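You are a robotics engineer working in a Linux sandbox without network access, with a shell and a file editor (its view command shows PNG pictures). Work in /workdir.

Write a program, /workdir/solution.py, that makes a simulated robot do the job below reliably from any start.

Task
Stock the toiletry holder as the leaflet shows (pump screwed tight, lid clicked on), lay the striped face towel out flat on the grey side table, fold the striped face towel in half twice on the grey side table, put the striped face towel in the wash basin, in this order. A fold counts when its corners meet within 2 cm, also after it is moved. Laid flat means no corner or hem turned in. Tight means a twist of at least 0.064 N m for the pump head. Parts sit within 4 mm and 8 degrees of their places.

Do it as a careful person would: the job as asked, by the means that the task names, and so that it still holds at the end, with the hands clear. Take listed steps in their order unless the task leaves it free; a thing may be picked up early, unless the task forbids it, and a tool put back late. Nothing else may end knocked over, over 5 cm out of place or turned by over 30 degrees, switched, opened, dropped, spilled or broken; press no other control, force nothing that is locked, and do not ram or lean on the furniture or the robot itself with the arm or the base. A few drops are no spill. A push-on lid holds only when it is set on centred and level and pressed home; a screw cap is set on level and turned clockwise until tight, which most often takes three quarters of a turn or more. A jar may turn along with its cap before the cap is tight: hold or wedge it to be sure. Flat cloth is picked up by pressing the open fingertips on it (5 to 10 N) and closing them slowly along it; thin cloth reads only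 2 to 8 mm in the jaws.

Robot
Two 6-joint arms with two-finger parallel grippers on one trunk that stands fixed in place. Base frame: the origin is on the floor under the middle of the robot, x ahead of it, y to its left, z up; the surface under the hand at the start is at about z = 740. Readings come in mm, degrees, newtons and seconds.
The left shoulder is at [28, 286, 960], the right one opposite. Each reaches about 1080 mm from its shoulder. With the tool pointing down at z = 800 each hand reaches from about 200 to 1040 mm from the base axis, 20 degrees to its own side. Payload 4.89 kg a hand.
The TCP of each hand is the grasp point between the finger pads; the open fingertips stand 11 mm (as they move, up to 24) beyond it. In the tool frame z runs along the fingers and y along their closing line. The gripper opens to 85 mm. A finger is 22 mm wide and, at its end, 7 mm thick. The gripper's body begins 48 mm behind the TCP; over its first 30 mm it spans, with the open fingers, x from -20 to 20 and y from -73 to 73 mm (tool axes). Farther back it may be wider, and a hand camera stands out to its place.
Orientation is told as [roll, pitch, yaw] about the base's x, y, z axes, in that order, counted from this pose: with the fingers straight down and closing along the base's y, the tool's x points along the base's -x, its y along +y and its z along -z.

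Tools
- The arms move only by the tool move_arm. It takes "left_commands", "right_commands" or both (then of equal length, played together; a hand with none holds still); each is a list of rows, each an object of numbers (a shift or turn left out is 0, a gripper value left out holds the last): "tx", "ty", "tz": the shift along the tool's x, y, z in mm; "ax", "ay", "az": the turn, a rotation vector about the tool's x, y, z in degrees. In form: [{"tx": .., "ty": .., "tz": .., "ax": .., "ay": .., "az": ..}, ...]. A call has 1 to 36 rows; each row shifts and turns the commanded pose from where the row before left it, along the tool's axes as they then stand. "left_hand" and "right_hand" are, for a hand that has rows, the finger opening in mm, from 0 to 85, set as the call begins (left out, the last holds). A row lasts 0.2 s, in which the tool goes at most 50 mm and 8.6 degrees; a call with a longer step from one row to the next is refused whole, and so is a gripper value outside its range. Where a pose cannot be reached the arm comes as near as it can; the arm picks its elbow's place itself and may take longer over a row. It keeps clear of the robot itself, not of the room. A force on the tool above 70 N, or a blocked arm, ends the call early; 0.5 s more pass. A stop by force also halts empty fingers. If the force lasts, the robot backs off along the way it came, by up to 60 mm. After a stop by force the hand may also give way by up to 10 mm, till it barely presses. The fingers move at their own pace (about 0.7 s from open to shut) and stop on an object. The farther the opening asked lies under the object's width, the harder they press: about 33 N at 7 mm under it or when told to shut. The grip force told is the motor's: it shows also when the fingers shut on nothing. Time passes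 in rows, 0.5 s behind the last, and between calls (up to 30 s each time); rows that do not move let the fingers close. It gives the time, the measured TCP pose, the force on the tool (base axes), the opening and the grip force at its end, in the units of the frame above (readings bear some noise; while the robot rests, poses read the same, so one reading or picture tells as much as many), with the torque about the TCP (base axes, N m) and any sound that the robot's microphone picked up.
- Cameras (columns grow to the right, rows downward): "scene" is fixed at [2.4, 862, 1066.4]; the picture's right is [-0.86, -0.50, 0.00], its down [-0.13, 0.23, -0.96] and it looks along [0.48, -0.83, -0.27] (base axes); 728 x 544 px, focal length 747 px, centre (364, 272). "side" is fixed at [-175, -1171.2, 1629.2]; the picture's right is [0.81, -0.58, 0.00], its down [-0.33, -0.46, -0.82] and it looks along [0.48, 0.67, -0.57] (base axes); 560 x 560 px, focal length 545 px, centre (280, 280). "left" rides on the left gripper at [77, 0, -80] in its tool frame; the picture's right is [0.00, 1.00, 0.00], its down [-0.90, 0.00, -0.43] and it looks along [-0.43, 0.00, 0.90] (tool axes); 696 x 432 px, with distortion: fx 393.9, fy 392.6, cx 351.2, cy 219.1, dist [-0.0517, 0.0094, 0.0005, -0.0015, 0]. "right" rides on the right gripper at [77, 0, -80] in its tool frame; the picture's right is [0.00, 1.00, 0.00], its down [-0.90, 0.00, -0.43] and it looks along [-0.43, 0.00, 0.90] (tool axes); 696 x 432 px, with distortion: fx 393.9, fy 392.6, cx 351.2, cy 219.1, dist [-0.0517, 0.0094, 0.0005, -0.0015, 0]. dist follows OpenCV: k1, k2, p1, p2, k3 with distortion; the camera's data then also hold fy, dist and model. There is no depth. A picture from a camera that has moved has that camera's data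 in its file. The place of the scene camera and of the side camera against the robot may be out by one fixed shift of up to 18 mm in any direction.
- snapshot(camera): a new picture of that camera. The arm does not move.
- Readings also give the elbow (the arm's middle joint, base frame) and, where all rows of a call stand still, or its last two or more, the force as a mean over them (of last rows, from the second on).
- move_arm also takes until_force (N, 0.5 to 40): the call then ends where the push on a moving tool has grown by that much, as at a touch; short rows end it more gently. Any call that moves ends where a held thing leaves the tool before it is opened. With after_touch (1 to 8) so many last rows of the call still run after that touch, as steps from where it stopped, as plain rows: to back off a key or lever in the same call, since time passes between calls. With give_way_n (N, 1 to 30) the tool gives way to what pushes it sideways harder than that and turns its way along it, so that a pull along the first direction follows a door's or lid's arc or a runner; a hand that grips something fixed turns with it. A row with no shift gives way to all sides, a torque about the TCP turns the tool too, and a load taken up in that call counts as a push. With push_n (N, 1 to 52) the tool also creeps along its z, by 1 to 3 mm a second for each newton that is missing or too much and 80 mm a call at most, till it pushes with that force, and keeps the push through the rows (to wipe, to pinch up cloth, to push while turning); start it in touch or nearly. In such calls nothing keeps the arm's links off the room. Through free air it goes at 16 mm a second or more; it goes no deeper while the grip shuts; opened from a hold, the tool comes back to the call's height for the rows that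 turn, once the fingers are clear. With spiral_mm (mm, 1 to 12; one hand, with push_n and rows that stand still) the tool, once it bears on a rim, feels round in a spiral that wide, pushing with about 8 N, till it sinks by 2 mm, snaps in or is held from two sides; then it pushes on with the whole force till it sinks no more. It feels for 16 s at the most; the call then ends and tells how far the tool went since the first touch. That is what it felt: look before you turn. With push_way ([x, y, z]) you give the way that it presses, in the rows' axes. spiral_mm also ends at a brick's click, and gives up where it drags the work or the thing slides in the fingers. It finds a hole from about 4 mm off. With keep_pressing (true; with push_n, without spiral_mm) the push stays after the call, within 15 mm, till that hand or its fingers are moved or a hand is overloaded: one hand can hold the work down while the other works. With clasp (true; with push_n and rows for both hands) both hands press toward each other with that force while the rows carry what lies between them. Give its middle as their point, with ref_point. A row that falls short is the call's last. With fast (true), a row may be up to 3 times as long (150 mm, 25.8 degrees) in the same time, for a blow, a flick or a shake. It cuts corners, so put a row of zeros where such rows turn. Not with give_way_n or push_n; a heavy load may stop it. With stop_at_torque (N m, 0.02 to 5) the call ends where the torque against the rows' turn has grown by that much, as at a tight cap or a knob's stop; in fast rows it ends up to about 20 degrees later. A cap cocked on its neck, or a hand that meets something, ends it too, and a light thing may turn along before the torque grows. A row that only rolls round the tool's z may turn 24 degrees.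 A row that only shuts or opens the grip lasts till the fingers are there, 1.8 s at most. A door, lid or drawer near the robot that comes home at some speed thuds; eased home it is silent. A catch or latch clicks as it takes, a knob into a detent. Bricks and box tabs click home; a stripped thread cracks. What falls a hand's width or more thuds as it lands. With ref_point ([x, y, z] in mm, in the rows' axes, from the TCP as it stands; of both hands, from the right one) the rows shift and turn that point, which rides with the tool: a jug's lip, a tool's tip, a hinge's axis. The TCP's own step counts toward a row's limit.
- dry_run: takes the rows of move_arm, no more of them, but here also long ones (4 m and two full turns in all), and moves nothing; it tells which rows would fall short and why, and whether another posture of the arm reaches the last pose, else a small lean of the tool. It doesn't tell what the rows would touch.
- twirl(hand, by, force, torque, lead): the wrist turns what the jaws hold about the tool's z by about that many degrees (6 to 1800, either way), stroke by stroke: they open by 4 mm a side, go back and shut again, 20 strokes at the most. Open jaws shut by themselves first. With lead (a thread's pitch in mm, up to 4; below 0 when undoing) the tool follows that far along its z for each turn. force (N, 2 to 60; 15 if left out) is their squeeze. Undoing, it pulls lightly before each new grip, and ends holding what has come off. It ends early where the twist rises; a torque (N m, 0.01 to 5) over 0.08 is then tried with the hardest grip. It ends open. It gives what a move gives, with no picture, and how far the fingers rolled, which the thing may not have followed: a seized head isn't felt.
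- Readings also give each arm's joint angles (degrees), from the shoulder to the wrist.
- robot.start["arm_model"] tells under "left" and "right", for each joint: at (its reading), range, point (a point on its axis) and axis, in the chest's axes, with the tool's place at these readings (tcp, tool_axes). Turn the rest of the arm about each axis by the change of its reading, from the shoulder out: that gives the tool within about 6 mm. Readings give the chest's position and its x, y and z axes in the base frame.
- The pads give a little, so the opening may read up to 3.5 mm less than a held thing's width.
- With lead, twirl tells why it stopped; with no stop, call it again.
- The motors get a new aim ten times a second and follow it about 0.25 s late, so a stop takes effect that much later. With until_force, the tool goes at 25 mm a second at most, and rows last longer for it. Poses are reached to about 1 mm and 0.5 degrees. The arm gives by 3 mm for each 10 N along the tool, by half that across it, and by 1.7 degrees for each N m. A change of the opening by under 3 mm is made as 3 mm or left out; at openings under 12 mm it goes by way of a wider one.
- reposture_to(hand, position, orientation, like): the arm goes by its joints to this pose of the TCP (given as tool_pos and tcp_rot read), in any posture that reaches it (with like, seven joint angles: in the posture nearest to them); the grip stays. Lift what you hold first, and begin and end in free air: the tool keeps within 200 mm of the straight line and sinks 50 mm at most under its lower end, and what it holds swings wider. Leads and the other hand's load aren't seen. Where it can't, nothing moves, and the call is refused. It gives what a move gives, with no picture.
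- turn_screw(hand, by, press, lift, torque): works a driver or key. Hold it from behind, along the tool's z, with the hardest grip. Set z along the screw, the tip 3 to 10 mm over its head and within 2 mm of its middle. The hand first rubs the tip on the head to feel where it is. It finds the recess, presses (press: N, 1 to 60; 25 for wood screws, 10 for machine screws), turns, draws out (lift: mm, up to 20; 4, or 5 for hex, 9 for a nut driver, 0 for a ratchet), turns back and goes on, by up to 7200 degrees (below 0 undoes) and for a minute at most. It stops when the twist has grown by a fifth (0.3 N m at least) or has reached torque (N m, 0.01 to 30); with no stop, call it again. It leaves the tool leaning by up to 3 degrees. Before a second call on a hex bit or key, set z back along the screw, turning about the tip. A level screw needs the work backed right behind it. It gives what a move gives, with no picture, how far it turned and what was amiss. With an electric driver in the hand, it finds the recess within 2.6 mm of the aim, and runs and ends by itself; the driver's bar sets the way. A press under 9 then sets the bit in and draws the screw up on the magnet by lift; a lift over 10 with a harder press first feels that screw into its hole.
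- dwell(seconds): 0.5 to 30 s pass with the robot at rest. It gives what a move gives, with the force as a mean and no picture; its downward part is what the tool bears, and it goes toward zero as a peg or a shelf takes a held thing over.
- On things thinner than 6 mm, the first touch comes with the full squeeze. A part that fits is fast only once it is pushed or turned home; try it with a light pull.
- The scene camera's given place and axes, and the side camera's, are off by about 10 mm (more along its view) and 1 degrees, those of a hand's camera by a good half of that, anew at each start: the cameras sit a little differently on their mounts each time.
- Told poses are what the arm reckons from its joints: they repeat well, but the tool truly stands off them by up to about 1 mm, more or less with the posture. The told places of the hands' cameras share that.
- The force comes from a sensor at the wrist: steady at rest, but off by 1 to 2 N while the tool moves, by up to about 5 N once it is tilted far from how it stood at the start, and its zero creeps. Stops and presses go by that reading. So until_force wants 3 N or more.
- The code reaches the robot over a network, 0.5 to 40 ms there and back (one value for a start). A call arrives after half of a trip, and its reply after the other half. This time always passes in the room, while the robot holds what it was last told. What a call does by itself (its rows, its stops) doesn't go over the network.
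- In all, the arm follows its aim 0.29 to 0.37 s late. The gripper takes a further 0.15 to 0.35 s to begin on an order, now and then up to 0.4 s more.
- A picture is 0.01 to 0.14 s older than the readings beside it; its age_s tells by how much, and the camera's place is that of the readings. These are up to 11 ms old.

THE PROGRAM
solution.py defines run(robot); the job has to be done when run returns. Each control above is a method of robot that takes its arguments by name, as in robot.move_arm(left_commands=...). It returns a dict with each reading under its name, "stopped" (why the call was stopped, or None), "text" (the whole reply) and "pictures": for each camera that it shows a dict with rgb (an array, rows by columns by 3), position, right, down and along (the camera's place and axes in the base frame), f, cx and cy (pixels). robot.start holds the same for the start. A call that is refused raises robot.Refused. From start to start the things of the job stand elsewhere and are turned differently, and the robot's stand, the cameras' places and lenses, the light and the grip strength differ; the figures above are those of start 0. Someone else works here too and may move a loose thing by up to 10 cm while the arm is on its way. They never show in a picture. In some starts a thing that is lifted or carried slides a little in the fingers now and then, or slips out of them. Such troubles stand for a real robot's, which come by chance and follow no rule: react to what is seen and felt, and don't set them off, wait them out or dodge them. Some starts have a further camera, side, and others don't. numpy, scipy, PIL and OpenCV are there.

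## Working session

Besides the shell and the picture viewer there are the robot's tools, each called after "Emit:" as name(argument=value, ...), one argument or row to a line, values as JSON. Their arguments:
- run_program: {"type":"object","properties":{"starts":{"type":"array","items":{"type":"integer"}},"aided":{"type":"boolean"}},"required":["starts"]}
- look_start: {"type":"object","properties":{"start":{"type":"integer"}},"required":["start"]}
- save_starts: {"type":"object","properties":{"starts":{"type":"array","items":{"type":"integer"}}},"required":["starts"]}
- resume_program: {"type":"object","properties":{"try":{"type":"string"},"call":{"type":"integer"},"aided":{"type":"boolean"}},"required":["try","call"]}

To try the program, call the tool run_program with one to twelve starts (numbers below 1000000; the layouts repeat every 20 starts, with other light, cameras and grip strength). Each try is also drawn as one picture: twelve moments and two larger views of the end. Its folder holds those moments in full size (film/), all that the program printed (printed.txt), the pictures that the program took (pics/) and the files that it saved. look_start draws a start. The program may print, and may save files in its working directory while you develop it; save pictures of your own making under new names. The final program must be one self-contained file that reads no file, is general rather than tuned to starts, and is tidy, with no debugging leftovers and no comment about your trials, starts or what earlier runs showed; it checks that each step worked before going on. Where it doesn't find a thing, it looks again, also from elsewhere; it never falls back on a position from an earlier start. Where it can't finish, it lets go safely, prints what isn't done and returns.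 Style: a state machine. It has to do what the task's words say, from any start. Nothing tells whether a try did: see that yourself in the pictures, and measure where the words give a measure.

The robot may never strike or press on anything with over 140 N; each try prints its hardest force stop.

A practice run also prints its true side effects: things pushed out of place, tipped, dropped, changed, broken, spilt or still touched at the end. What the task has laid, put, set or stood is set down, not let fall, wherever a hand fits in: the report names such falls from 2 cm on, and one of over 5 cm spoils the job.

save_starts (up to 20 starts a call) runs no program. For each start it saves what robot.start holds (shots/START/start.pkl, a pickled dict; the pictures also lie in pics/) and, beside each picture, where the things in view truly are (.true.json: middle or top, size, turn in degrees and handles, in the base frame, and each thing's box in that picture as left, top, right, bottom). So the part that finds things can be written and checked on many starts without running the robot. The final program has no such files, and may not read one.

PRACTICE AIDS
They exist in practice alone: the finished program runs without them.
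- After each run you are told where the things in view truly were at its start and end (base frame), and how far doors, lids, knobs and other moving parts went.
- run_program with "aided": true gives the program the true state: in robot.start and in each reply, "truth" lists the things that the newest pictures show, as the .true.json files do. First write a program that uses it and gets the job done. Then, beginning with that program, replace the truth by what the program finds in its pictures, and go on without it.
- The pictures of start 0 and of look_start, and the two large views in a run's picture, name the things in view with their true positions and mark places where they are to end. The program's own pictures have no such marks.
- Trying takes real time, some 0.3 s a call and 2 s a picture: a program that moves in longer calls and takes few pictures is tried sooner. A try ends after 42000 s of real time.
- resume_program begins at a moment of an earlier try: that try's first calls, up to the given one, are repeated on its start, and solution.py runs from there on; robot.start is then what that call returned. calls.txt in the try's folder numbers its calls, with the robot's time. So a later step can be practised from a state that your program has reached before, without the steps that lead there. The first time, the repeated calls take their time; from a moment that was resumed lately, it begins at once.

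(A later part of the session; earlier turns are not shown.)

```bash
cd /workdir && cat prog/35_cloth.py prog/40_robot.py prog/50_plan.py
```

```text
# ---------------------------------------------------------------------------------------------
# The towel's outline
# ---------------------------------------------------------------------------------------------

TOWEL_LENGTH, TOWEL_WIDTH = 418.0, 278.0
CLOTH_TOP, FOLDED_TOP, PACKET_TOP = TABLE_TOP + 3, TABLE_TOP + 10, TABLE_TOP + 16
FOLDED_SIZE, PACKET_SIZE = (141, 421), (147, 202)  # the yellow outline, folded once and twice
STRIPE_NOTCH = 7.0  # how far the outline dips in at the end of a white stripe

# A point of the outline, the direction into the cloth, and whether it is a corner that lies flat and free.
Tip = collections.namedtuple('Tip', 'place inward plain')


def yellowness(view):
    red, green, blue = np.moveaxis(cv2.GaussianBlur(view.rgb.astype(np.float32), (0, 0), 0.7), 2, 0)
    return np.clip(((green - blue) / (red + 20) - 0.24) * 8 + 0.5, 0, 1) * (red > green)


def disc(diameter):
    return cv2.getStructuringElement(cv2.MORPH_ELLIPSE, (diameter, diameter))


def across(direction):
    return np.cross(Z, direction)


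def bridged(mask, gap):
    """The mask with its gaps closed, the contour of its largest piece, and the area of that piece's hull."""
    mask = cv2.morphologyEx(np.pad(mask, 40), cv2.MORPH_CLOSE, disc(gap))[40:-40, 40:-40]
    contours, _ = cv2.findContours(mask, cv2.RETR_EXTERNAL, cv2.CHAIN_APPROX_NONE)
    contour = max(contours, key=cv2.contourArea, default=np.zeros((1, 1, 2), np.int32))
    return mask, contour, cv2.contourArea(cv2.convexHull(contour))


class Loop:
    """A closed line: points a millimetre apart, anticlockwise."""

    def __init__(self, points):
        closed = np.vstack([points, points[:1]])
        run = np.cumsum(norm(closed - np.vstack([points[:1], points])))
        even = np.column_stack([np.interp(np.arange(0, run[-1] + 0.5), run, axis) for axis in closed.T])
        self.points = gaussian_filter1d(even, 1.5, axis=0, mode='wrap')

    def stretch(self, index, first, last):
        return self.points[np.arange(index + first, index + last) % len(self.points)]

    def nearest(self, point):
        return int(norm((self.points - point)[:, :2]).argmin())

    def wedge(self, index, reach):
        """The direction inward at a point, and the angle that the line makes there."""
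        before, after = (unit(self.stretch(index, *ends).mean(0) - self.points[index])
                         for ends in ((-reach, -8), (8, reach)))
        inward = unit(across(after - before))
        return inward, angle_between(before, inward) + angle_between(after, inward)

    def corner(self, index):
        """Where the straight stretches before and after a point meet."""
        sides = [self.stretch(index, *ends)[:, :2] for ends in ((-40, -7), (7, 40))]
        normals = np.array([np.linalg.svd(side - side.mean(0))[2][1] for side in sides])
        levels = [normal @ side.mean(0) for normal, side in zip(normals, sides)]
        pull = 1e-3 * np.eye(2)
        place = np.linalg.solve(normals.T @ normals + pull, normals.T @ levels + pull @ self.points[index, :2])
        return vec(*place, self.points[index, 2])


class Outline(Loop):
    """The towel's outline on a level plane. It is `whole` if the pictures show all of it."""

    def __init__(self, views, area, height):
        origin, size = vec(*area[0], 0), np.subtract(*area[::-1]).astype(int)
        cells = np.moveaxis(np.indices((*size, 1)), 0, -1)[:, :, 0]
        share = map_of(views, height, yellowness, (origin + cells).astype(np.float32))
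        yellow = cv2.morphologyEx((share > 0.65).astype(np.uint8), cv2.MORPH_OPEN, disc(3))
        mask, contour, extent = bridged(yellow, 61)
        finer = bridged(yellow, 35)
        if height == CLOTH_TOP and finer[2] > extent - 150:
            mask, contour, _ = finer

        def placed(line):
            return origin + np.column_stack([line[:, 0, 1], line[:, 0, 0], np.full(len(line), height)])

        super().__init__(placed(contour))
        self.hull = Loop(placed(contour[np.sort(cv2.convexHull(contour, returnPoints=False)[:, 0])]))
        unseen = cv2.dilate(np.isnan(share).astype(np.uint8), disc(7))
        self.area = cv2.contourArea(contour)
        self.whole = self.area > 8000 and not unseen[contour[:, 0, 1], contour[:, 0, 0]].any()
        self.middle, self.views = (self.points.min(0) + self.points.max(0)) / 2, views
        depth = cv2.distanceTransform(mask, cv2.DIST_L2, 3)
        self.core = origin + (*np.unravel_index(depth.argmax(), depth.shape), height)

    def tip(self, point):
        index = self.nearest(point)
        (inward, angle), corner = self.wedge(index, 30), self.corner(index)
        rays = np.array([turn(way * Z)[:3, :3] @ inward for way in range(-39, 40, 3)])
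        fan = corner + 7 * inward + np.arange(32)[:, None, None] * rays
        yellow, shades = (map_of(self.views, 0, feature, fan) for feature in (yellowness, brightness))
        plain = abs(angle - 98) < 18 and norm(corner - self.points[index]) < 6 and yellow.min() > 0.8 and np.ptp(shades) < 0.7
        return Tip(corner if plain else self.points[index], inward, bool(plain))

    def tips(self):
        """The places where the outline stands out sharply."""
        angles = np.array([self.hull.wedge(index, 22)[1] for index in range(len(self.hull.points))])
        sharpest = (angles == minimum_filter1d(angles, 41, mode='wrap')) & (angles < 145)
        return [self.tip(point) for point in self.hull.points[sharpest]]

    def corners(self):
        """The corners of a four-sided outline: near left, near right, far right, far left."""
        slant = (cv2.minAreaRect(self.points[:, :2].astype(np.float32))[2] + 45) % 90 - 45
        return np.array([self.corner(int((self.points @ turn((slant + way) * Z)[:3, 0]).argmax()))
                         for way in (135, -135, -45, 45)])

    def size(self):
        return sorted(cv2.minAreaRect(self.points[:, :2].astype(np.float32))[1])

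    def measures(self, size, slack):
        """Whether the outline is a rectangle of about that size."""
        fitting = np.all(np.abs(np.subtract(self.size(), size)) < slack)
        return self.whole and fitting and self.area > 0.83 * np.prod(self.size())

    def unevenness(self):
        """How far the outline strays from that of the towel lying flat, at the most."""
        ideal = ring(TOWEL_WIDTH / 2, TOWEL_LENGTH / 2, 0, 1)[0]
        corners = self.corners()
        pose = shift(corners.mean(0)) @ turn(heading(corners[2:].sum(0) - corners[:2].sum(0)) * Z)
        beyond = (np.abs(carry(inverse(pose), self.points)[:, :2]) - (TOWEL_WIDTH / 2, TOWEL_LENGTH / 2)).max(1)
        missed = norm(carry(pose, ideal)[::2, None] - self.hull.points).min(1)
        return max(beyond.max(), -beyond.min() - STRIPE_NOTCH, missed.max())

# ---------------------------------------------------------------------------------------------
# The robot
# ---------------------------------------------------------------------------------------------

HANDS = ('left', 'right')
STILL = {'tx': 0.0}
WRIST_RADIUS = 58.0


class Setback(Exception):
    """A step did not go as planned."""


class Arm:
    """The kinematics of an arm in its usual posture, with the elbow and the wrist up."""

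    def __init__(self, model, chest, tool):
        real = norm(np.array(model['axis'])) > 0.5
        self.rest, self.range = np.array(model['at'])[real], np.array(model['range'])[real]
        self.points = carry(chest, model['point'])[real]
        self.axes = unit(np.array(model['axis'])[real] @ chest[:3, :3].T)
        self.tool = tool

    def forward(self, angles):
        """The tool's pose, and a point on each joint's axis and its direction."""
        pose, points, axes = np.eye(4), [], []
        for point, axis, angle in zip(self.points, self.axes, angles - self.rest):
            points.append(carry(pose, point))
            axes.append(pose[:3, :3] @ axis)
            pose = pose @ turn(axis * angle, point)
        return pose @ self.tool, np.array(points), np.array(axes)

    def solve(self, goal):
        """The joint angles for a pose of the tool, whatever their ranges; None if the arm is too short."""
        angles = self.rest.copy()
        angles[-1] -= heading(self.tool[:3, :3].T @ goal[:3, 0] + self.tool[:3, :3].T @ np.cross(goal[:3, 1], -Z))
        for _ in range(25):
            pose, points, axes = self.forward(angles)
            twist = cv2.Rodrigues(goal[:3, :3] @ pose[:3, :3].T)[0][:, 0]
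            miss = np.concatenate([place_of(goal) - place_of(pose), 200 * twist])
            if norm(miss) < 0.5:
                angles[-1] = wrapped(angles[-1])
                return angles
            effect = np.vstack([np.cross(axes, place_of(pose) - points).T, 200 * axes.T])
            step = np.degrees(np.linalg.solve(effect.T @ effect + 50 * np.eye(6), effect.T @ miss))
            angles += step * min(1, 25 / np.abs(step).max())
        return None

    def strain(self, pose):
        """A cost that grows toward the limits of the arm; infinite beyond them."""
        angles = self.solve(pose)
        if angles is None:
            return math.inf
        room = np.minimum(angles - self.range[:, 0], self.range[:, 1] - angles)
        elbow, wrist, hand = angles[2:5]
        near_trunk = norm(carry(pose, [(0, 0, -242), (85, 0, -90)])[:, :2]).min() < 260
        near_shoulder = elbow > 157.5 or elbow > 128 and wrist < 112 - (157.5 - elbow) * 0.8
        if room.min() < 3 or elbow < 12 or not 18 < hand < 162 or near_trunk or near_shoulder:
            return math.inf
        return np.sum(np.maximum(1 - room / 15, 0)) + max(30 - elbow, 0) / 10 + ((hand - 90) / 60) ** 4

    def wrist_gap(self, bodies, pose):
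        """How near the wrist and the forearm come to the bodies; 25 if they stay farther off."""
        angles = self.solve(pose)
        if angles is None:
            return 25.0
        elbow, *wrist = self.forward(angles)[1][2:]
        line = [wrist[0] + 150 * unit(elbow - wrist[0]), *wrist]
        points = np.vstack([np.linspace(first, last, 6) for first, last in zip(line, line[1:])])
        return bodies.gaps(points, WRIST_RADIUS + 25).min() - WRIST_RADIUS

    def sweep(self, start, goal, count):
        """Poses along the straight line, turned the way that keeps the wrist within its range."""
        first, last = self.solve(start), self.solve(goal)
        poses = []
        for part in np.linspace(0, 1, count + 1)[1:-1]:
            if first is None or last is None:
                axes = (start @ turn(part * turn_between(start, goal)))[:3, :3]
            else:
                axes = self.forward(first + part * (last - first))[0][:3, :3]
            poses.append(frame(axes, place_of(start) + part * (place_of(goal) - place_of(start))))
        return poses + [goal]


class Hands:
    """Moves the hands through poses, and keeps the last readings."""

    def __init__(self, robot):
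        self.robot, self.readings = robot, dict(robot.start)
        chest = frame(np.transpose(robot.start['chest axes']), robot.start['chest position'])
        self.arms = {hand: Arm(robot.start['arm_model'][hand], chest, self.pose(hand)) for hand in HANDS}
        self.mounts = dict.fromkeys(HANDS)
        self.albums = {hand: [] for hand in HANDS}
        self.sounds = ''

    def pose(self, hand='left'):
        axes = Rotation.from_euler('xyz', self.readings[hand + '_tcp_rot'], degrees=True).as_matrix()
        return frame(axes, self.readings[hand + '_tool_pos']) @ turn(180 * Y)

    def width(self, hand='left'):
        return self.readings[hand + '_grip_width']

    def force(self, hand='left'):
        return np.array(self.readings[hand + '_ft_force'], float)

    def moment(self, hand='left'):
        return np.array(self.readings[hand + '_moment'], float)

    def wrist(self, hand='left'):
        return self.readings[hand + '_joint angles'][-1]

    def holders(self):
        """The hands that have something in their jaws."""
        return [hand for hand in HANDS if self.width(hand) > 1 and self.readings[hand + '_grip_force'] > 5]

    def send(self, rows, opening=None, **options):
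        """Plays each hand's rows; returns why they were stopped, or None."""
        if opening is not None:
            options.update({hand + '_hand': float(np.clip(opening, 0, 85)) for hand in rows})
        for first in range(0, len(next(iter(rows.values()))), 36):
            commands = {hand + '_commands': steps[first:first + 36] for hand, steps in rows.items()}
            reply = self.robot.move_arm(**commands, **options)
            self.readings.update(reply)
            self.sounds += str(reply.get('heard', ''))
            if reply['stopped'] or 'out of reach' in reply['text']:
                return reply['stopped'] or 'out of reach'
        return None

    def follow(self, ways, step=45.0, twist=8.0, rest=0, **options):
        """Takes each hand through its poses, in rows of at most `step` mm and `twist` degrees."""
        now, rows = {hand: self.pose(hand) for hand in ways}, {hand: [] for hand in ways}
        for goals in zip(*ways.values()):
            legs = {hand: (place_of(goal) - place_of(now[hand]), turn_between(now[hand], goal))
                    for hand, goal in zip(ways, goals)}
            count = math.ceil(max(max(norm(way) / step, norm(spin) / twist, 1) for way, spin in legs.values()))
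            for hand, (way, spin) in legs.items():
                for _ in range(count):
                    move = now[hand][:3, :3].T @ way / count
                    rows[hand].append(dict(zip(('tx', 'ty', 'tz', 'ax', 'ay', 'az'), map(float, (*move, *spin / count)))))
                    now[hand] = now[hand] @ shift(move) @ turn(spin / count)
        return self.send({hand: steps + [STILL] * rest for hand, steps in rows.items()}, **options)

    def go(self, *poses, hand='left', **options):
        return self.follow({hand: poses}, **options)

    def grip(self, opening, hand='left'):
        self.send({hand: [STILL]}, opening)
        return self.width(hand)

    def arrived(self, pose, hand='left'):
        now = self.pose(hand)
        return norm(place_of(now) - place_of(pose)) < 5 and norm(turn_between(now, pose)) < 3

    def snapshot(self, hand='left'):
        picture = self.robot.snapshot(camera=hand)['pictures'][hand]
        return View(picture, self.pose(hand), self.width(hand), self.mounts[hand])

    def calibrate(self, hand, views):
        """Improves the known mount of a hand's camera, until it rests on a dozen pictures."""
        if len(self.albums[hand]) < 12:
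            self.albums[hand] += views
            self.mounts[hand] = calibrate(self.albums[hand])
            for view in views:
                view.mount = self.mounts[hand]


def viewpoint(target, distance, yaw, pitch):
    """The tool's pose from which its camera sees the target a little above the picture's middle."""
    axes = tool_pose((0, 0, 0), yaw, pitch)[:3, :3]
    return frame(axes, target - axes @ (vec(77, 0, -80) + distance * vec(-0.29, 0, 0.957)))


# ---------------------------------------------------------------------------------------------
# Planning how to take a part and where to bring it
# ---------------------------------------------------------------------------------------------

# In the leaflet's order: what a part sits on, where it is set on, how far it has gone in by then,
# the turns that look alike, and how much farther it goes when it is fastened.
Seat = collections.namedtuple('Seat', 'parent offset depth turns travel')
ANY_TURN = range(0, 360, 15)
SEATS = {
    'bottle': Seat('holder', vec(-80, 0, 8.5), 27, range(0, 360, 90), 0),
    'pump': Seat('bottle', vec(0, 0, 75.5), 7, ANY_TURN, 5.3),
    'dish': Seat('holder', vec(-5, 0, 8.5), 6, (0, 180), 0),
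    'soap': Seat('dish', vec(0, 0, 12), 6, (0, 180), 0),
    'beaker': Seat('holder', vec(74, 0, 8.5), 22, ANY_TURN, 0),
    'lid': Seat('beaker', vec(0, 0, 63), 7, ANY_TURN, 1),
}

# Where a part may be held: the height on its axis, its width there, the hand's yaws and pitches about
# that point, and how far the fingertips go past it.
Hold = collections.namedtuple('Hold', 'height width yaws pitches bites')
SLIGHT = (0, 10, -10, 20, -20, 30, -30)
STEEP = (0, 15, -15, 30, -30, 45, -45, 55, -55, 65, -65)
ACROSS = (90, -90, 75, -75, 105, -105)
HOLDS = {
    'bottle': [Hold(56, 40, range(0, 360, 90), STEEP, (12,))],
    'pump': [Hold(10, 29, ANY_TURN, STEEP, (7, 4))],
    'dish': [Hold(13, 80, (0, 180), SLIGHT, (5, 3)), Hold(13, 52, (90, 270), SLIGHT, (5, 3))],
    'soap': [Hold(13, 68, (0, 180), SLIGHT, (5, 3)), Hold(13, 42, (90, 270), SLIGHT, (5, 3))],
    'beaker': [Hold(56, 47, ANY_TURN, STEEP, (12,))],
    'lid': [Hold(6, 55, ANY_TURN, SLIGHT, (4, 2))],
}

# More holds, which will do for moving a part to a handier place.
SHIFTING_HOLDS = {
    'bottle': [Hold(38, 40, range(0, 360, 90), ACROSS, (8,))],
    'pump': [Hold(9, 29, ANY_TURN, ACROSS, (7, 4)), Hold(-18, 6, ANY_TURN, ACROSS, (7,))],
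    'dish': [Hold(13, 52, (90, 270), (40, -40, 50, -50), (3,))],
    'soap': [Hold(13, width, (yaw, yaw + 180), (40, -40, 50, -50), (3,)) for width, yaw in ((68, 0), (42, 90))],
    'beaker': [Hold(35, 47, ANY_TURN, ACROSS, (8,))],
    'lid': [Hold(8, 55, ANY_TURN, (30, -30, 40, -40), (-1,))],
}

# `tool` is the tool's pose in the part's frame.
Grasp = collections.namedtuple('Grasp', 'cost tool width opening')

BACK_OFF = 55.0
STARTING_TURN = 30.0  # the pump is turned so far on to its thread before it is let go


@functools.lru_cache(maxsize=None)
def hand_points(opening):
    """Points all over the hand, close together on the fingers."""
    points = []
    for x, y, z, hx, hy, hz, corner, _, _ in hand_shape(opening).prisms:
        step = 5 if z + hz > -12 else 14
        outline = ring(hx, hy, corner, step)[0]
        points += [outline + (x, y, level) for level in np.linspace(z - hz, z + hz, 2 + int(hz / step))]
    return np.vstack(points)


def tightness(gaps):
    """A cost that grows as gaps get small; infinite where one is closed."""
    return math.inf if np.min(gaps) < 1 else np.sum(np.maximum(1 - gaps / 10, 0) ** 2) * 3


def crowding(bodies, poses, opening):
    return tightness(np.min([bodies.gaps(carry(pose, hand_points(round(opening)))) for pose in poses], 0))


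def backed(tool, distance):
    return tool @ shift(-distance * Z)


def raised(pose, height):
    return shift(height * Z) @ pose


def lean(tool):
    return angle_between(tool[:3, 2], -Z)


def pose_cost(arm, bodies, tool, width, opening):
    """How awkward it is to bring the open hand to a pose and to close it there."""
    cost = 0.0
    for more in (lambda: crowding(bodies, [tool], width) / 2,
                 lambda: crowding(bodies, [backed(tool, d) for d in (0, 20, BACK_OFF)], opening) / 2,
                 lambda: max(arm.strain(pose) for pose in (tool, backed(tool, BACK_OFF), raised(tool, BACK_OFF))),
                 lambda: tightness(arm.wrist_gap(bodies, raised(tool, -8)) / 2)):
        cost += more() if cost < math.inf else 0
    return cost


def grasps_on(name, pose, holds):
    """All the ways to hold a part in which the hand touches it with its pads alone."""
    shape, upward = SHAPES[name], pose[2, :3]
    for hold in holds:
        phase = heading(upward) if hold.yaws is ANY_TURN and upward[2] < 0.99 else 0
        for yaw, pitch, bite in itertools.product(hold.yaws, hold.pitches, hold.bites):
            tool = tool_pose(hold.height * Z, phase + yaw, pitch) @ shift((bite - finger_reach(hold.width)) * Z)
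            if lean(pose @ tool) > 65 or shape.distance(carry(tool, hand_points(hold.width + 2))).min() < 0.2:
                continue
            yield Grasp((hold.bites[0] - bite) * 0.15 + (pitch / 60) ** 2, tool, hold.width, min(hold.width + 20, 85))


def seat_poses(name, parent):
    return [parent @ shift(SEATS[name].offset) @ turn(angle * Z) for angle in SEATS[name].turns]


def picks_of(arm, bodies, name, pose, holds, shunned=()):
    """The grasps that can be made on a part where it lies, each with its least and its whole cost."""
    def least(grasp):
        tool = pose @ grasp.tool
        return grasp.cost + (lean(tool) / 35) ** 2 + sum(2 for other in shunned if norm(turn_between(other, tool)) < 20)

    for grasp in sorted(grasps_on(name, pose, holds), key=least):
        more, opening = min((pose_cost(arm, bodies, pose @ grasp.tool, grasp.width, opening) + 0.04 * (grasp.opening - opening), opening)
                            for opening in {grasp.opening, min(grasp.width + 10, 85)})
        if more < math.inf:
            yield least(grasp), grasp._replace(cost=least(grasp) + more, opening=opening)


def plan_move(arm, bodies, pose, picks, goals, twist=0.0):
    """The cost, the grasp and the goal of the easiest move that ends with a clockwise twist."""
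    best = (math.inf, None, None)
    for least, grasp in picks:
        if least > best[0] - 0.15:
            break
        wrist = arm.solve(pose @ grasp.tool)[-1]
        for goal in goals:
            cost = grasp.cost + (lean(goal @ grasp.tool) / 35) ** 2
            if cost > best[0] - 0.1 or lean(goal @ grasp.tool) > 70:
                continue
            tools = [goal @ turn(-angle * Z) @ grasp.tool for angle in sorted({0, twist})]
            cost += max(pose_cost(arm, bodies, tool, grasp.width, min(grasp.width + 10, 85)) for tool in tools)
            if cost < best[0]:
                wrists = [arm.solve(tool)[-1] for tool in tools]
                cost += abs(wrists[0] - wrist) / 600
                if cost < best[0] and np.ptp(wrists) < 180:
                    best = (cost, grasp, goal)
    return best


def handy_places(bodies, name, pose, board):
    """Poses in which the part could rest on the board, well clear of everything else; the best first."""
    shape = SHAPES[name]
    lying = angle_between(pose[:3, 2], Z) > 60
    resting = (frame(pose[:3, :3]) if lying else turn(heading(pose[:3, 0]) * Z)) @ shift(-shape.middle)
    resting = raised(resting, -carry(resting, shape.shell(0, 400))[:, 2].min())
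    spots = [carry(board, (x, y, 0)) for x in range(-120, 121, 20) for y in range(-80, 81, 20)]
    circle = ring(1, 1, 1, 0.4)[0]
    rooms = [sum(bodies.gaps(spot + radius * circle + 14 * Z).min() > 4 for radius in range(5, 90, 5))
             - 30 * (bodies.gaps(spot + np.vstack([radius * circle for radius in (5, 20, 35)]) + 14 * Z).min() < 4)
             + min(spot[0] - 440, 0) / 15 for spot in spots]
    chosen = []
    for k in np.argsort(rooms)[::-1]:
        if len(chosen) < 3 and all(norm(spots[k] - spot) > 45 for spot in chosen):
            chosen.append(spots[k])
    outward = -heading(resting[:3, 2]) if lying else 0
    places = [shift(spot) @ turn((outward + yaw) * Z) @ resting
              for spot in chosen for yaw in (90, -90, 45, -45, 0, 135, -135, 180)]
    return [place for place in places if bodies.gaps(carry(raised(place, 6), shape.shell(0, 400))).min() > 3]
```

```bash
cd /workdir && cat prog/55_scene.py prog/80_run.py; cat t37.py t38.py; cat build.sh
```

```text
# ---------------------------------------------------------------------------------------------
# What is known about the table
# ---------------------------------------------------------------------------------------------

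# How far a thing is expected to have turned about, and shifted along, three axes.
SLIDING = (0.03, 0.03, 5, 8, 8, 0.03)
ANYHOW = (10, 10, 10, 10, 10, 10)


def note(*words):
    print(*words)


class Scene:
    def __init__(self):
        self.table = self.board = None
        self.heaps = []
        self.poses = {}
        self.seated = {}  # each seated part's pose in its parent's frame
        self.fastened = set()

    def things(self, *without):
        return [(SHAPES[name], pose) for name, pose in self.poses.items() if name not in without]

    def bodies(self, *without):
        return Bodies(surroundings(self.table, self.board, self.heaps) + self.things(*without))

    def without_leaflet(self, view):
        """Blanks out the leaflet, whose paper and drawings have the colours of the things."""
        face = [(0, y, z) for y in np.linspace(-222, 222, 40) for z in np.linspace(0, 310, 30)]
        view.blank(carry(self.poses['leaflet'], face))
        return view

    def centre(self):
        """The place to look at: between the holder and the parts that are still to go into it."""
        if 'holder' not in self.poses:
            return carry(self.table, (-140, 345, 15))
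        holder = place_of(self.poses['holder'])
        loose = [place_of(self.poses[name]) for name in SEATS if name in self.poses and name not in self.seated]
        return (holder + np.mean(loose or [holder], 0)) / 2 + 20 * Z

    def riders(self, name):
        return [child for child in self.seated if SEATS[child].parent == name]

    def put(self, name, pose):
        """Notes a thing's pose; what is seated on it goes along."""
        self.poses[name] = pose
        if name in self.seated:
            self.seated[name] = inverse(self.poses[SEATS[name].parent]) @ pose
        for child in self.riders(name):
            self.put(child, pose @ self.seated[child])

    def forget(self, name):
        """Drops a loose part's pose, so that the next survey seeks it anew."""
        if name not in self.seated:
            del self.poses[name]

    def seat(self, name, pose):
        """Notes that a part is in its seat, turned about the seat's axis as in the pose."""
        seat, parent = SEATS[name], self.poses[SEATS[name].parent]
        sunk = seat.travel * (name in self.fastened)
        self.seated[name] = shift(seat.offset - sunk * Z) @ turn(heading(parent[:3, :3].T @ pose[:3, 0]) * Z)
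        self.put(name, parent @ self.seated[name])

    def agreement(self, name, pose, views, others):
        """The share of the thing's surface in sight that has its colour."""
        points = carry(pose, SHAPES[name].shell(-0.7, 200))
        seen, right = 0, 0
        for view in views:
            pixels = view.project(points)
            free = View.read(view.clear, pixels) > 0
            if others:
                free &= ~Bodies(others).hide(points, view.eye)
            seen += free.sum()
            right += View.read(colour_mask(view, COLOURS[name]).astype(np.uint8), pixels)[free].sum()
        return (right + 5) / (seen + 10)

    def track(self, name, views):
        """Refines a thing's pose; says whether the pictures bear it out."""
        if name not in self.poses:
            return False
        shape, before, others = SHAPES[name], self.poses[name], self.things(name)
        pose, share = fit(shape, before, views, others, (4, 2, 2), ANYHOW)
        if share < 1.5 * LEAST_SHARE[name]:
            pose, share = max((pose, share), fit(shape, before, views, others, (12, 6, 3, 2), ANYHOW), key=share_of)
        if self.riders(name):  # it is partly hidden, and keeps its tilt unless the pictures clearly say otherwise
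            slid = fit(shape, before, views, others, (6, 3, 2), SLIDING, before[:3, :3])
            pose, share = slid if share_of(slid) > share - 0.04 else (pose, share)
        note('  track', name, round(share, 2), round(self.agreement(name, pose, views, others), 2) if share > 0 else 0, share > 0 and (place_of(pose) - place_of(self.poses[name])).round(1))
        if share < LEAST_SHARE[name] or share < 0.6 and self.agreement(name, pose, views, others) < 0.3:
            return False
        self.put(name, pose)
        return True

    def sits(self, name, views):
        """Whether a part is down in its seat: the pictures show it neither perched on it nor gone."""
        shape, seat, others = SHAPES[name], self.poses[name], self.things(name)
        level, share = fit(shape, seat, views, others, (4, 2, 2), SLIDING, seat[:3, :3])
        _, best = fit(shape, seat, views, others, (12, 6, 3, 2), ANYHOW)
        across = norm((carry(inverse(self.poses[SEATS[name].parent]), place_of(level)) - SEATS[name].offset)[:2])
        note('  sits', name, round(share, 2), round(best, 2), round(across, 1), round(self.agreement(name, level, views, others), 2))
        if best > share + 0.17 or share < LEAST_SHARE[name] and self.agreement(name, seat, views, others) < 0.3:
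            return False
        if share > LEAST_SHARE[name] and across < 2.5:
            self.put(name, level)
        return share < 0.5 or across < 3.8

    def confirm(self, name, view, held=()):
        """Checks from close by that a thing is where it was, and splits a small difference."""
        shape, before, others = SHAPES[name], self.poses[name], self.things(name) + list(held)
        pose, share = fit(shape, before, [view], others, (12, 6, 4), SLIDING)
        if share == OUT_OF_SIGHT:
            return True
        old, new = (carry(place, shape.shell(0, 300)) for place in (before, pose))
        seen = View.read(view.clear, view.project(old)) > 0
        aside = np.sum(norm(np.cross(new - old, unit(old - view.eye))) * seen) / max(seen.sum(), 1)
        way = place_of(pose) - place_of(before)
        note('  confirm', name, round(share, 2), round(self.agreement(name, before, [view], others), 2), round(aside, 1), way.round(1), turn_between(before, pose).round(1))
        if share < 0.35:
            return self.agreement(name, before, [view], others) > 0.35
        if norm(way) < 2.5:
            self.put(name, shift(way / 2) @ before @ turn(turn_between(before, pose) / 2))
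        return aside < 4

    def locate(self, views, centre):
        """Finds the holder and all parts; returns the names of those that were not found."""
        views = [self.without_leaflet(view) for view in views]
        if not self.track('holder', views) and self.search(['holder'], views, centre):
            return ['holder']
        missing = []
        for name in reversed(SEATS):
            if name in self.seated and (self.riders(name) or self.sits(name, views)):
                continue
            self.seated.pop(name, None)
            if not self.track(name, views):
                self.poses.pop(name, None)
                missing.append(name)
        return self.search(missing, views, centre)

    def search(self, missing, views, centre):
        """Seeks things near a place and in their seats; returns the names of those that were not found."""
        finder, lost = Finder(views, centre, 260) if missing else None, set(missing)
        for name in (name for name in COLOURS if name in missing):
            others = self.things(name, *(self.seated if name == 'holder' else ()))
            pose, share = finder.find(name, others)
            if share < LEAST_SHARE[name] + 0.08 and name != 'holder':
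                pose, share = max((pose, share), finder.find(name, others, FRAME_TOP), key=share_of)
            note('  find', name, round(share, 2))
            if share > LEAST_SHARE[name]:
                self.put(name, pose)
                lost.remove(name)
        for name, seat in SEATS.items():
            if name in self.seated or seat.parent not in self.poses:
                continue
            if name in lost:
                self.poses[name] = seat_poses(name, self.poses[seat.parent])[0]
                if self.track(name, views):
                    lost.remove(name)
                else:
                    del self.poses[name]
            if name in self.poses and self.near_seat(name):
                self.seat(name, self.poses[name])
        return [name for name in missing if name in lost]

    def near_seat(self, name):
        seat, pose = SEATS[name], self.poses[name]
        seats = seat_poses(name, self.poses[seat.parent])
        offset = carry(inverse(seats[0]), place_of(pose))
        if seat.turns is ANY_TURN:
            angle = angle_between(seats[0][:3, 2], pose[:3, 2])
        else:
            angle = min(norm(turn_between(other, pose)) for other in seats)
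        if norm(offset[:2]) < 20: note('  misfit', name, offset.round(1), round(angle, 1))
        slack = 2.5 if name in self.fastened else 1
        return (norm(offset[:2]) < 3.5 * slack and angle < 6.5 * slack
                and -4 * slack - seat.travel < offset[2] < max(3, seat.depth / 4) * slack)


# ---------------------------------------------------------------------------------------------
# Running the states
# ---------------------------------------------------------------------------------------------

MOST_STATES = 300
MOST_SETBACKS = 12  # in one state, with one part


def run(robot):
    job, state, setbacks = Job(robot), 'map_table', collections.Counter()
    for _ in range(MOST_STATES):
        try:
            state = getattr(job, state)()
        except Exception as trouble:  # a setback, a refused call, or a picture that makes no sense
            print(f'{state}: {trouble}')
            if state != 'recover':
                job.failed = state
            state = 'recover'
            setbacks[job.failed, job.part] += 1
        if state in ('done', 'stuck') or max(setbacks.values(), default=0) > MOST_SETBACKS:
            break
    if state == 'done':
        print('The job is done.')
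        return
    for step in (job.put_down, job.restore_basin, job.park):
            step()
    print('Not done: ' + '; '.join(job.undone()) + '.')
from dv import *
from truth import truth
import os
def first_views(run):
    f=f'v/first_{run}.pkl'
    if os.path.exists(f): return pickle.load(open(f,'rb'))
    L=[]
    n1=min(int(g.split('state_')[1].split('_')[0]) for g in glob.glob(f'runs/{run}/state_*.pkl') if 'map_table' not in g)
    m=state(run,n1)['mounts']['left']
    D=[d for d in devlib.load(run) if d['cam']=='left' and d['n']<=n1]
    L=[(d['pic'],rpy_pose(d['reading'],'left'),d['reading']['left_grip_width'],m) for d in D]
    pickle.dump(L,open(f,'wb'));return L
if __name__=='__main__':
    ims=[]
    for run in ('030_start74','027_start54','030_start73'):
        V=[View(*a) for a in first_views(run)]
        plan=map_of(V,TABLE_TOP,coloured(GREY))
        rgb=np.dstack([map_of(V,TABLE_TOP,lambda v:v.rgb[...,k]) for k in (2,1,0)])
        t=truth(int(run.split('start')[1])%20)['grey side table']['top']
        for im in (np.nan_to_num(rgb).astype(np.uint8),np.dstack([np.nan_to_num(plan*255,nan=100)]*3).astype(np.uint8)):
            im=np.ascontiguousarray(im)
            a=((np.array(t[:2])-TABLE_SIZE/2-(100,-750))/2.5).astype(int);b=((np.array(t[:2])+TABLE_SIZE/2-(100,-750))/2.5).astype(int)
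            cv2.rectangle(im,(int(a[1]),int(a[0])),(int(b[1]),int(b[0])),(0,0,255),1)
            ims.append(im[::-1,::-1])
        print(run,len(V),find_table(V))
    cv2.imwrite('v/table74.png',grid(ims,2))
from t37 import *
import sys
def cool(k,cap):
    def f(view):
        red,_,blue=np.moveaxis(view.rgb+10.0,2,0)
        return k*np.minimum(np.log(blue/red),cap)
    return f
runs=sorted(os.path.basename(r) for r in glob.glob('runs/027_*')+glob.glob('runs/030_*')+glob.glob('runs/015_*'))[int(sys.argv[1])::2]
for run in runs:
    try: A=first_views(run)
    except Exception as e: print(run,'x',e);continue
    t=truth(int(run.split('start')[1])%20)['grey side table']['top'];out=[]
    for V in ([View(*a[:3]) for a in A[:4]],[View(*a) for a in A]):
      for feat in (coloured(GREY),cool(3,9),cool(6,9)):
        plan=map_of(V,TABLE_TOP,feat)
        al=within(shift((630, 0, 0)), (250, 300))
        p,s=match_outline(plan,*ring(*TABLE_SIZE/2,0,12),[0],al,TABLE_TOP)
        p2,s2=match_outline(plan,*ring(*TABLE_SIZE/2,0,12),[0],al&~within(shift(t),(15,15)),TABLE_TOP)
        e=(place_of(p)-t)[:2]
        out.append(f'({e[0]:3.0f},{e[1]:3.0f}) {s:.2f}/{s2:.2f}')
    print(run,' | '.join(out),flush=True)
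#!/bin/bash
# build.sh [extra files] -> solution.py ; lib.py is always the plain concatenation of prog/
cd /workdir; cat prog/*.py > lib.py; cat prog/*.py "$@" > solution.py
```

```bash
cd /workdir && cat prog/60_stock.py
```

```text
# ---------------------------------------------------------------------------------------------
# The job, as a state machine: each state does one step and returns the next state
# ---------------------------------------------------------------------------------------------

PARKED = {'left': tool_pose((420, 520, 1100)), 'right': tool_pose((420, -520, 1100))}
ROUND_VIEWS = ((-90, 10), (0, -10), (0, 45), (90, 10))
TIGHT = 0.105  # N m, well over what the task asks
LEAST_TURN = 150.0  # a pump that is tight sooner sits cocked on the neck
MOST_TAKES = 12  # of one part


def clicked(sounds):
    return 'snap' in sounds or 'click' in sounds


class Stocking:
    """The states that stock the holder, all with the left hand."""

    def __init__(self, robot):
        self.hands, self.scene = Hands(robot), Scene()
        self.arm = self.hands.arms['left']
        self.part = self.grasp = self.goal = self.origin = None
        self.holding = self.direct = False
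        self.shunned, self.takes = [], collections.Counter()
        self.turned = 0.0

    def move(self, *poses, **options):
        """A move that nothing should stop."""
        stopped = self.hands.go(*poses, **options)
        if stopped:
            raise Setback(f'the hand was stopped: {stopped}')

    def fly(self, opening=85.0, **goals):
        """Moves empty hands between poses high above the things."""
        ways = {hand: self.hands.arms[hand].sweep(self.hands.pose(hand), goal, 4) for hand, goal in goals.items()}
        if self.hands.follow(ways, step=130, twist=24, rest=2, fast=True, opening=opening):
            raise Setback('a hand was stopped on its way')

    def travel(self, goal, opening=None):
        """Brings the left hand, and the part that it holds, over everything in its way."""
        start, bodies = self.hands.pose(), self.scene.bodies(self.holding and self.part)
        points = hand_points(round(max(self.hands.width(), opening or 0) / 5) * 5)
        if self.holding:
            points = np.vstack([points, carry(inverse(self.grasp.tool), SHAPES[self.part].shell(0, 200))])

        def gaps(pose):
            return vec(bodies.gaps(carry(pose, points)).min(), self.arm.wrist_gap(bodies, pose))

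        wanted = np.minimum(np.minimum(gaps(start), gaps(goal)) - 2, 15)
        count = 2 + int(max(norm(place_of(goal) - place_of(start)) / 25, norm(turn_between(start, goal)) / 12))
        for level in [0, *(max(start[2, 3], goal[2, 3]) + np.arange(0, 200, 25))]:
            first, last = (raised(pose, max(level - pose[2, 3], 0)) for pose in (start, goal))
            way = self.arm.sweep(first, last, count)
            if all(np.all(gaps(pose) > wanted) for pose in way):
                break
        way = [first] * int(first[2, 3] > start[2, 3] + 1) + way[1:-1:2] + [last] + [goal] * int(last[2, 3] > goal[2, 3] + 1)
        pace = {} if self.holding else {'step': 90, 'twist': 22, 'fast': True}
        self.move(*way, rest=2, opening=opening, **pace)
        if not self.hands.arrived(goal):
            raise Setback('the hand fell short of its goal')

    def rise(self, hand='left', height=960.0):
        pose = self.hands.pose(hand)
        if pose[2, 3] < height - 5:
            self.hands.go(raised(pose, height - pose[2, 3]), hand=hand)

    def look_round(self, centre, distance=370, stances=ROUND_VIEWS, hand='left'):
        views = []
        for yaw, pitch in stances[::-1] if self.hands.wrist(hand) > 0 else stances:
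            poses = (viewpoint(centre, distance, yaw * part, pitch * part + 25 * (1 - part)) for part in (1, 0.6, 0.3, 0))
            pose = next((pose for pose in poses if self.hands.arms[hand].strain(pose) < math.inf), None)
            if pose is not None:
                self.fly(**{hand: pose})
                views.append(self.hands.snapshot(hand))
        return views

    def map_table(self):
        scene = self.scene
        self.fly(right=raised(self.hands.pose('right'), 40))
        self.fly(right=PARKED['right'])
        views = self.look_round(vec(540, -20, TABLE_TOP), 480, [(-70, 10), (0, 10), (70, 10)])
        near_views = self.look_round(vec(470, 300, TABLE_TOP), 520, [(0, 25)])
        scene.table, _ = find_table(views + near_views)
        centre = scene.centre()
        near_views += self.look_round(centre)
        views += near_views
        self.hands.calibrate('left', views)
        scene.table, _ = find_table(views)
        scene.poses['leaflet'] = find_leaflet(views, scene.table)
        heaps = [(find_heap(views, scene.table, colour), height) for colour, height in ((GREEN, 112), (YELLOW, 70))]
        scene.heaps = [(*heap, height) for heap, height in heaps if heap]
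        missing = scene.locate(near_views, centre)
        found = find_board(near_views, scene.table, scene.things())
        if found is None:
            raise Setback('the board was not found')
        scene.board, scene.poses['stand'] = found
        note('mapped', len(views), missing)
        return 'survey' if missing else self.choose_step()

    def survey(self):
        """Looks at all the parts; for any that is not to be seen, looks from other places too."""
        self.rise()
        centre = self.scene.centre()
        views = self.look_round(centre)
        self.hands.calibrate('left', views)
        missing = self.scene.locate(views, centre)
        for x, y in ((-220, 380), (-140, 170), (-10, 345), (-200, -100)):
            if missing:
                centre = carry(self.scene.table, (x, y, 15))
                views = [self.scene.without_leaflet(view) for view in self.look_round(centre, 330)]
                missing = self.scene.search(missing, views, centre)
        if missing:
            raise Setback('not found: ' + ', '.join(missing))
        self.scene.fastened &= set(self.scene.seated)
        return self.choose_step()

    def choose_step(self):
        """The state for the leaflet's first step that is not done."""
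        for name in SEATS:
            self.part = name
            if name not in self.scene.seated:
                return 'take'
            if SEATS[name].travel and name not in self.scene.fastened:
                return 'screw' if name == 'pump' else 'press'
        return 'map_towel'

    def plan_shift(self, name, useful):
        """Plans to move a part to a handy place on the board; says whether there is a way."""
        bodies, pose = self.scene.bodies(name), self.scene.poses[name]
        picks = picks_of(self.arm, bodies, name, pose, HOLDS[name] + SHIFTING_HOLDS[name], self.shunned)
        picks = list(itertools.islice(picks, 40))
        for place in handy_places(bodies, name, pose, self.scene.board) if picks else ():
            cost, grasp, goal = plan_move(self.arm, bodies, pose, picks, [place])
            if grasp and useful(place):
                self.part, self.grasp, self.goal = name, grasp, goal
                note('shift', name, round(cost, 1), grasp.width, place_of(place), round(heading(place[:3, 2])))
                return True
        return False

    def plan(self):
        """Plans to bring the part to its seat; else to a handier place; else to clear its neighbour away."""
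        scene, name = self.scene, self.part
        bodies, pose = scene.bodies(name), scene.poses[name]
        seats = seat_poses(name, scene.poses[SEATS[name].parent])

        def to_seat(start):
            picks = picks_of(self.arm, bodies, name, start, HOLDS[name], self.shunned)
            return plan_move(self.arm, bodies, start, picks, seats, STARTING_TURN * (name == 'pump'))

        cost, self.grasp, self.goal = to_seat(pose)
        self.direct = not (cost > 11 and self.plan_shift(name, lambda place: to_seat(place)[0] < min(cost - 4, 13)))
        if self.grasp is None:
            self.direct = False
            in_the_way = (other for other in SEATS if other != name and other not in scene.seated and
                          any(picks_of(self.arm, scene.bodies(name, other), name, pose, HOLDS[name] + SHIFTING_HOLDS[name])))
            if not any(self.plan_shift(other, lambda place: norm(place_of(place) - place_of(pose)) > 110)
                       for other in in_the_way):
                self.scene.forget(name)
                raise Setback(f'there is no way to take the {name}')
        note('plan', self.part, round(cost, 1), self.direct, self.grasp.width, self.grasp.opening, round(lean(pose @ self.grasp.tool)), round(lean(self.goal @ self.grasp.tool)))

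    def take(self):
        """Looks at the part from close by, closes the fingers on it and lifts it."""
        self.takes[self.part] += 1
        if self.takes[self.part] > MOST_TAKES:
            return 'stuck'
        self.plan()
        hands, scene, name, grasp = self.hands, self.scene, self.part, self.grasp
        before = scene.poses[name]
        self.shunned.append(before @ grasp.tool)
        self.travel(backed(before @ grasp.tool, BACK_OFF), grasp.opening)
        if not scene.confirm(name, hands.snapshot()):
            self.shunned.pop()
            raise Setback(f'the {name} is not where it was')
        tool = scene.poses[name] @ grasp.tool
        self.move(backed(tool, 30))
        if hands.go(tool, step=5, until_force=6) and norm(place_of(hands.pose()) - place_of(tool)) > 2.5:
            raise Setback(f'the fingers met something on the way to the {name}')
        width = hands.grip(grasp.width - 8)
        note('  grip', width, hands.readings['left_grip_force'], hands.force(), carry(inverse(tool), place_of(hands.pose())))
        if not -4.5 < width - grasp.width < 3:
            scene.forget(name)
            raise Setback(f'the fingers did not close on the {name} as planned')
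        self.origin, self.holding, hands.sounds = hands.pose(), True, ''
        scene.seated.pop(name, None)
        self.grasp = grasp._replace(tool=inverse(scene.poses.pop(name)) @ self.origin)
        self.move(raised(self.origin, BACK_OFF), step=20, rest=1)
        return 'bring' if self.direct else 'put_aside'

    def held_pose(self):
        return self.hands.pose() @ inverse(self.grasp.tool)

    def check_hold(self, view):
        """Sees whether the part has slid down in the fingers."""
        shape, tool, expected = SHAPES[self.part], view.tool, self.held_pose()
        others, across = self.scene.things(), tool[:3, 1]
        level = unit(np.cross(across, -Z))
        axes = np.column_stack([level, across, np.cross(level, across)])
        _, share = fit(shape, expected, [view], others, (10,), (0.03, 0.03, 0.3, 0.1, 0.2, 0.1), axes)
        note('  hold', round(share, 2), self.hands.width())
        if share == OUT_OF_SIGHT or share > 0.55:
            return
        guesses = [shift(slide * axes[:, 2]) @ expected for slide in (2, 5, 8, 12)]
        pose, best = max((fit(shape, guess, [view], others, (14, 10), (0.03, 0.3, 0.3, 0.1, 0.2, 5), axes)
                          for guess in guesses), key=share_of)
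        note('    moved?', round(best, 2), (axes.T @ expected[:3, :3] @ turn_between(expected, pose)).round(1), (axes.T @ (place_of(pose) - place_of(expected))).round(1))
        if best > max(share + 0.2, 0.6):
            self.grasp = self.grasp._replace(tool=inverse(pose) @ tool)

    def bring(self):
        """Carries the part over its seat, and makes sure of both."""
        hands, scene, name = self.hands, self.scene, self.part
        seat = SEATS[name]
        seated = inverse(scene.poses[seat.parent]) @ self.goal

        def over(height):
            return scene.poses[seat.parent] @ seated @ shift(height * Z) @ self.grasp.tool

        clear = seat.depth - SHAPES[name].low[2] + 18
        self.travel(over(clear))
        view = hands.snapshot()
        self.check_hold(view)
        if not scene.confirm('bottle' if name == 'pump' else 'holder', view, [(SHAPES[name], self.held_pose())]):
            raise Setback('the holder is not where it was')
        if hands.go(over(clear), over(seat.depth + 5), step=5, until_force=5):
            raise Setback(f'the {name} met something above its seat')
        self.goal = scene.poses[seat.parent] @ seated
        return 'seat'

    def height_over_goal(self):
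        return carry(inverse(self.goal), place_of(self.held_pose()))[2]

    def push(self, force, rows=3, **options):
        """Pushes the held part along its seat's axis."""
        way = self.hands.pose()[:3, :3].T @ -self.goal[:3, 2]
        return self.hands.send({'left': [STILL] * rows}, push_n=force, push_way=way.tolist(), **options)

    def seat(self):
        """Lowers the part into its seat, feeling round for it if the part stops on the rim."""
        hands, name = self.hands, self.part
        margin = max(3, SEATS[name].depth / 3)
        touched = hands.go(self.goal @ shift(-9 * Z) @ self.grasp.tool, step=2, until_force=4)
        note('  seat', bool(touched), round(self.height_over_goal(), 1), hands.force())
        if not touched:
            raise Setback(f'the {name} found no seat')
        perched = self.height_over_goal() > margin + 1.5
        if self.height_over_goal() > margin and name != 'soap':
            self.push(8, spiral_mm=5)
            note('  spiral', round(self.height_over_goal(), 1), carry(inverse(self.goal), place_of(self.held_pose())), hands.force(), hands.readings['text'][:200])
            perched = self.height_over_goal() > margin + 1.5
            if perched:
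                raise Setback(f'the {name} does not go into its seat')
        if name == 'lid' and clicked(hands.sounds):
            self.scene.fastened.add(name)
        if name == 'pump':
            self.turned = 0.0
            pump = self.held_pose() @ shift(-1.5 * Z)
            hands.go(*(pump @ turn(-STARTING_TURN * part * Z) @ self.grasp.tool for part in np.linspace(0, 1, 6)))
            note('  started', hands.force(), hands.moment(), hands.readings['stopped'])
        self.release()
        if not perched:
            self.scene.seat(name, self.scene.poses[name])
        self.shunned = []
        return 'survey'

    def release(self):
        if self.holding:
            self.scene.poses[self.part], self.holding = self.held_pose(), False
        self.hands.grip(self.grasp.width + 10)
        self.move(backed(self.hands.pose(), BACK_OFF), step=20)

    def set_down(self, tool):
        """Lowers the held part from above the tool's pose until it rests, and lets it go."""
        self.move(raised(tool, 16), step=15)
        self.hands.go(raised(tool, -12), step=2.5, until_force=3.5)
        self.release()

    def put_aside(self):
        self.travel(raised(self.goal @ self.grasp.tool, 40))
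        self.check_hold(self.hands.snapshot())
        self.set_down(self.goal @ self.grasp.tool)
        self.shunned = []
        return 'survey'

    def screw(self):
        """Turns the pump from above by half turns, so that its nozzle stays between the fingers.

        It counts as fastened when a second visit, with a fresh grip, finds it just as tight.
        """
        hands, scene = self.hands, self.scene
        holder = scene.poses['holder']
        axis = frame(holder[:3, :3], carry(scene.poses['bottle'], (0, 0, 77 + finger_reach(29))))
        home = axis @ tool_pose((0, 0, 0), 90 - heading(holder[:3, 0]))
        stroke = 210 - (120 - heading(scene.poses['pump'][:3, 1])) % 180
        start = home @ turn((180 - stroke) * Z)
        self.travel(backed(start, BACK_OFF), 52)
        if not scene.confirm('holder', hands.snapshot()):
            raise Setback('the holder is not where it was')
        if hands.go(start, step=5, until_force=6):
            raise Setback('the fingers met something on the way to the pump')
        before, tight = self.turned, False
        while not tight and self.turned < 1300:
            self.move(*self.arm.sweep(hands.pose(), start, 4), twist=22, fast=True, rest=1)
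            if not 25 < hands.grip(21) < 32:
                raise Setback('the fingers did not close on the collar of the pump')
            wrist = hands.wrist()
            tight = self.tighten(wrist - stroke, 4.0 if before or self.turned + stroke > 600 else 10.0)
            self.turned += wrist - hands.wrist()
            note('  stroke', round(self.turned), tight, carry(inverse(start), place_of(hands.pose())), hands.force(), hands.moment())
            hands.grip(52)
            start, stroke = home, 180
        self.move(backed(hands.pose(), BACK_OFF), step=20)
        on_thread = tight and self.turned > LEAST_TURN
        if on_thread and self.turned < before + 35:
            scene.fastened.add('pump')
        scene.seat('pump', scene.poses['pump'] @ turn((before - self.turned) * Z))
        return 'survey' if on_thread else 'take'

    def tighten(self, last_wrist, pace):
        """Turns the held collar until the wrist is at an angle; says whether it got tight on the way."""
        hands = self.hands
        zero = hands.moment()[2]
        while hands.wrist() > last_wrist + 5:
            rows = [{'az': pace}] * math.ceil((hands.wrist() - last_wrist) / pace - 0.4)
            if hands.send({'left': rows}, push_n=5, stop_at_torque=0.08) is None:
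                break
            twists = []
            while len(twists) < 2 or twists[-1] > 0.04 and len(twists) < 10:
                hands.send({'left': [{'az': 3.0}]})
                twists.append(hands.moment()[2] - zero)
                note('    step', hands.wrist(), round(twists[-1], 2))
                if sum(twists[-2:]) > 2 * TIGHT:
                    return True
        return False

    def press(self):
        """Presses the lid with the fingertips on both sides of its spout, until it is heard to click."""
        hands, scene = self.hands, self.scene
        self.goal = lid = scene.poses['lid']
        bodies = scene.bodies('lid', 'beaker')
        tools = [lid @ tool_pose((0, 0, 10.8 + finger_reach(33)), yaw) for yaw in ANY_TURN]
        tool = min(tools, key=lambda tool: pose_cost(self.arm, bodies, tool, 33, 33))
        self.travel(backed(tool, 45), 33)
        if not scene.confirm('lid', hands.snapshot()):
            raise Setback('the lid is not where it was')
        self.move(backed(tool, 12))
        if not hands.go(backed(tool, -6), step=3, until_force=4):
            raise Setback('the fingers did not find the lid')
        for force in (12, 20, 30, 40, 50):
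            if not clicked(hands.sounds):
                self.push(force, 4)
                note('  press', force, hands.force(), carry(inverse(tool), place_of(hands.pose())), hands.sounds)
        hands.go(backed(tool, 45), step=15, opening=38)
        if not clicked(hands.sounds):
            return 'take'
        scene.fastened.add('lid')
        scene.seat('lid', lid)
        return 'survey'

    def put_back(self):
        """After a setback: puts back what the hand still holds, and draws the hand away."""
        hands = self.hands
        if self.holding and hands.width() > self.grasp.width - 4.5:
            hands.go(raised(hands.pose(), 60), step=20)
            self.travel(raised(self.origin, 45))
            self.set_down(self.origin)
        elif hands.pose()[2, 3] < 950:
            self.holding = False
            hands.grip(hands.width() + 12)
            hands.go(backed(hands.pose(), 45), step=15)
        self.holding = False
        return 'survey' if self.scene.board is not None else 'map_table'
```

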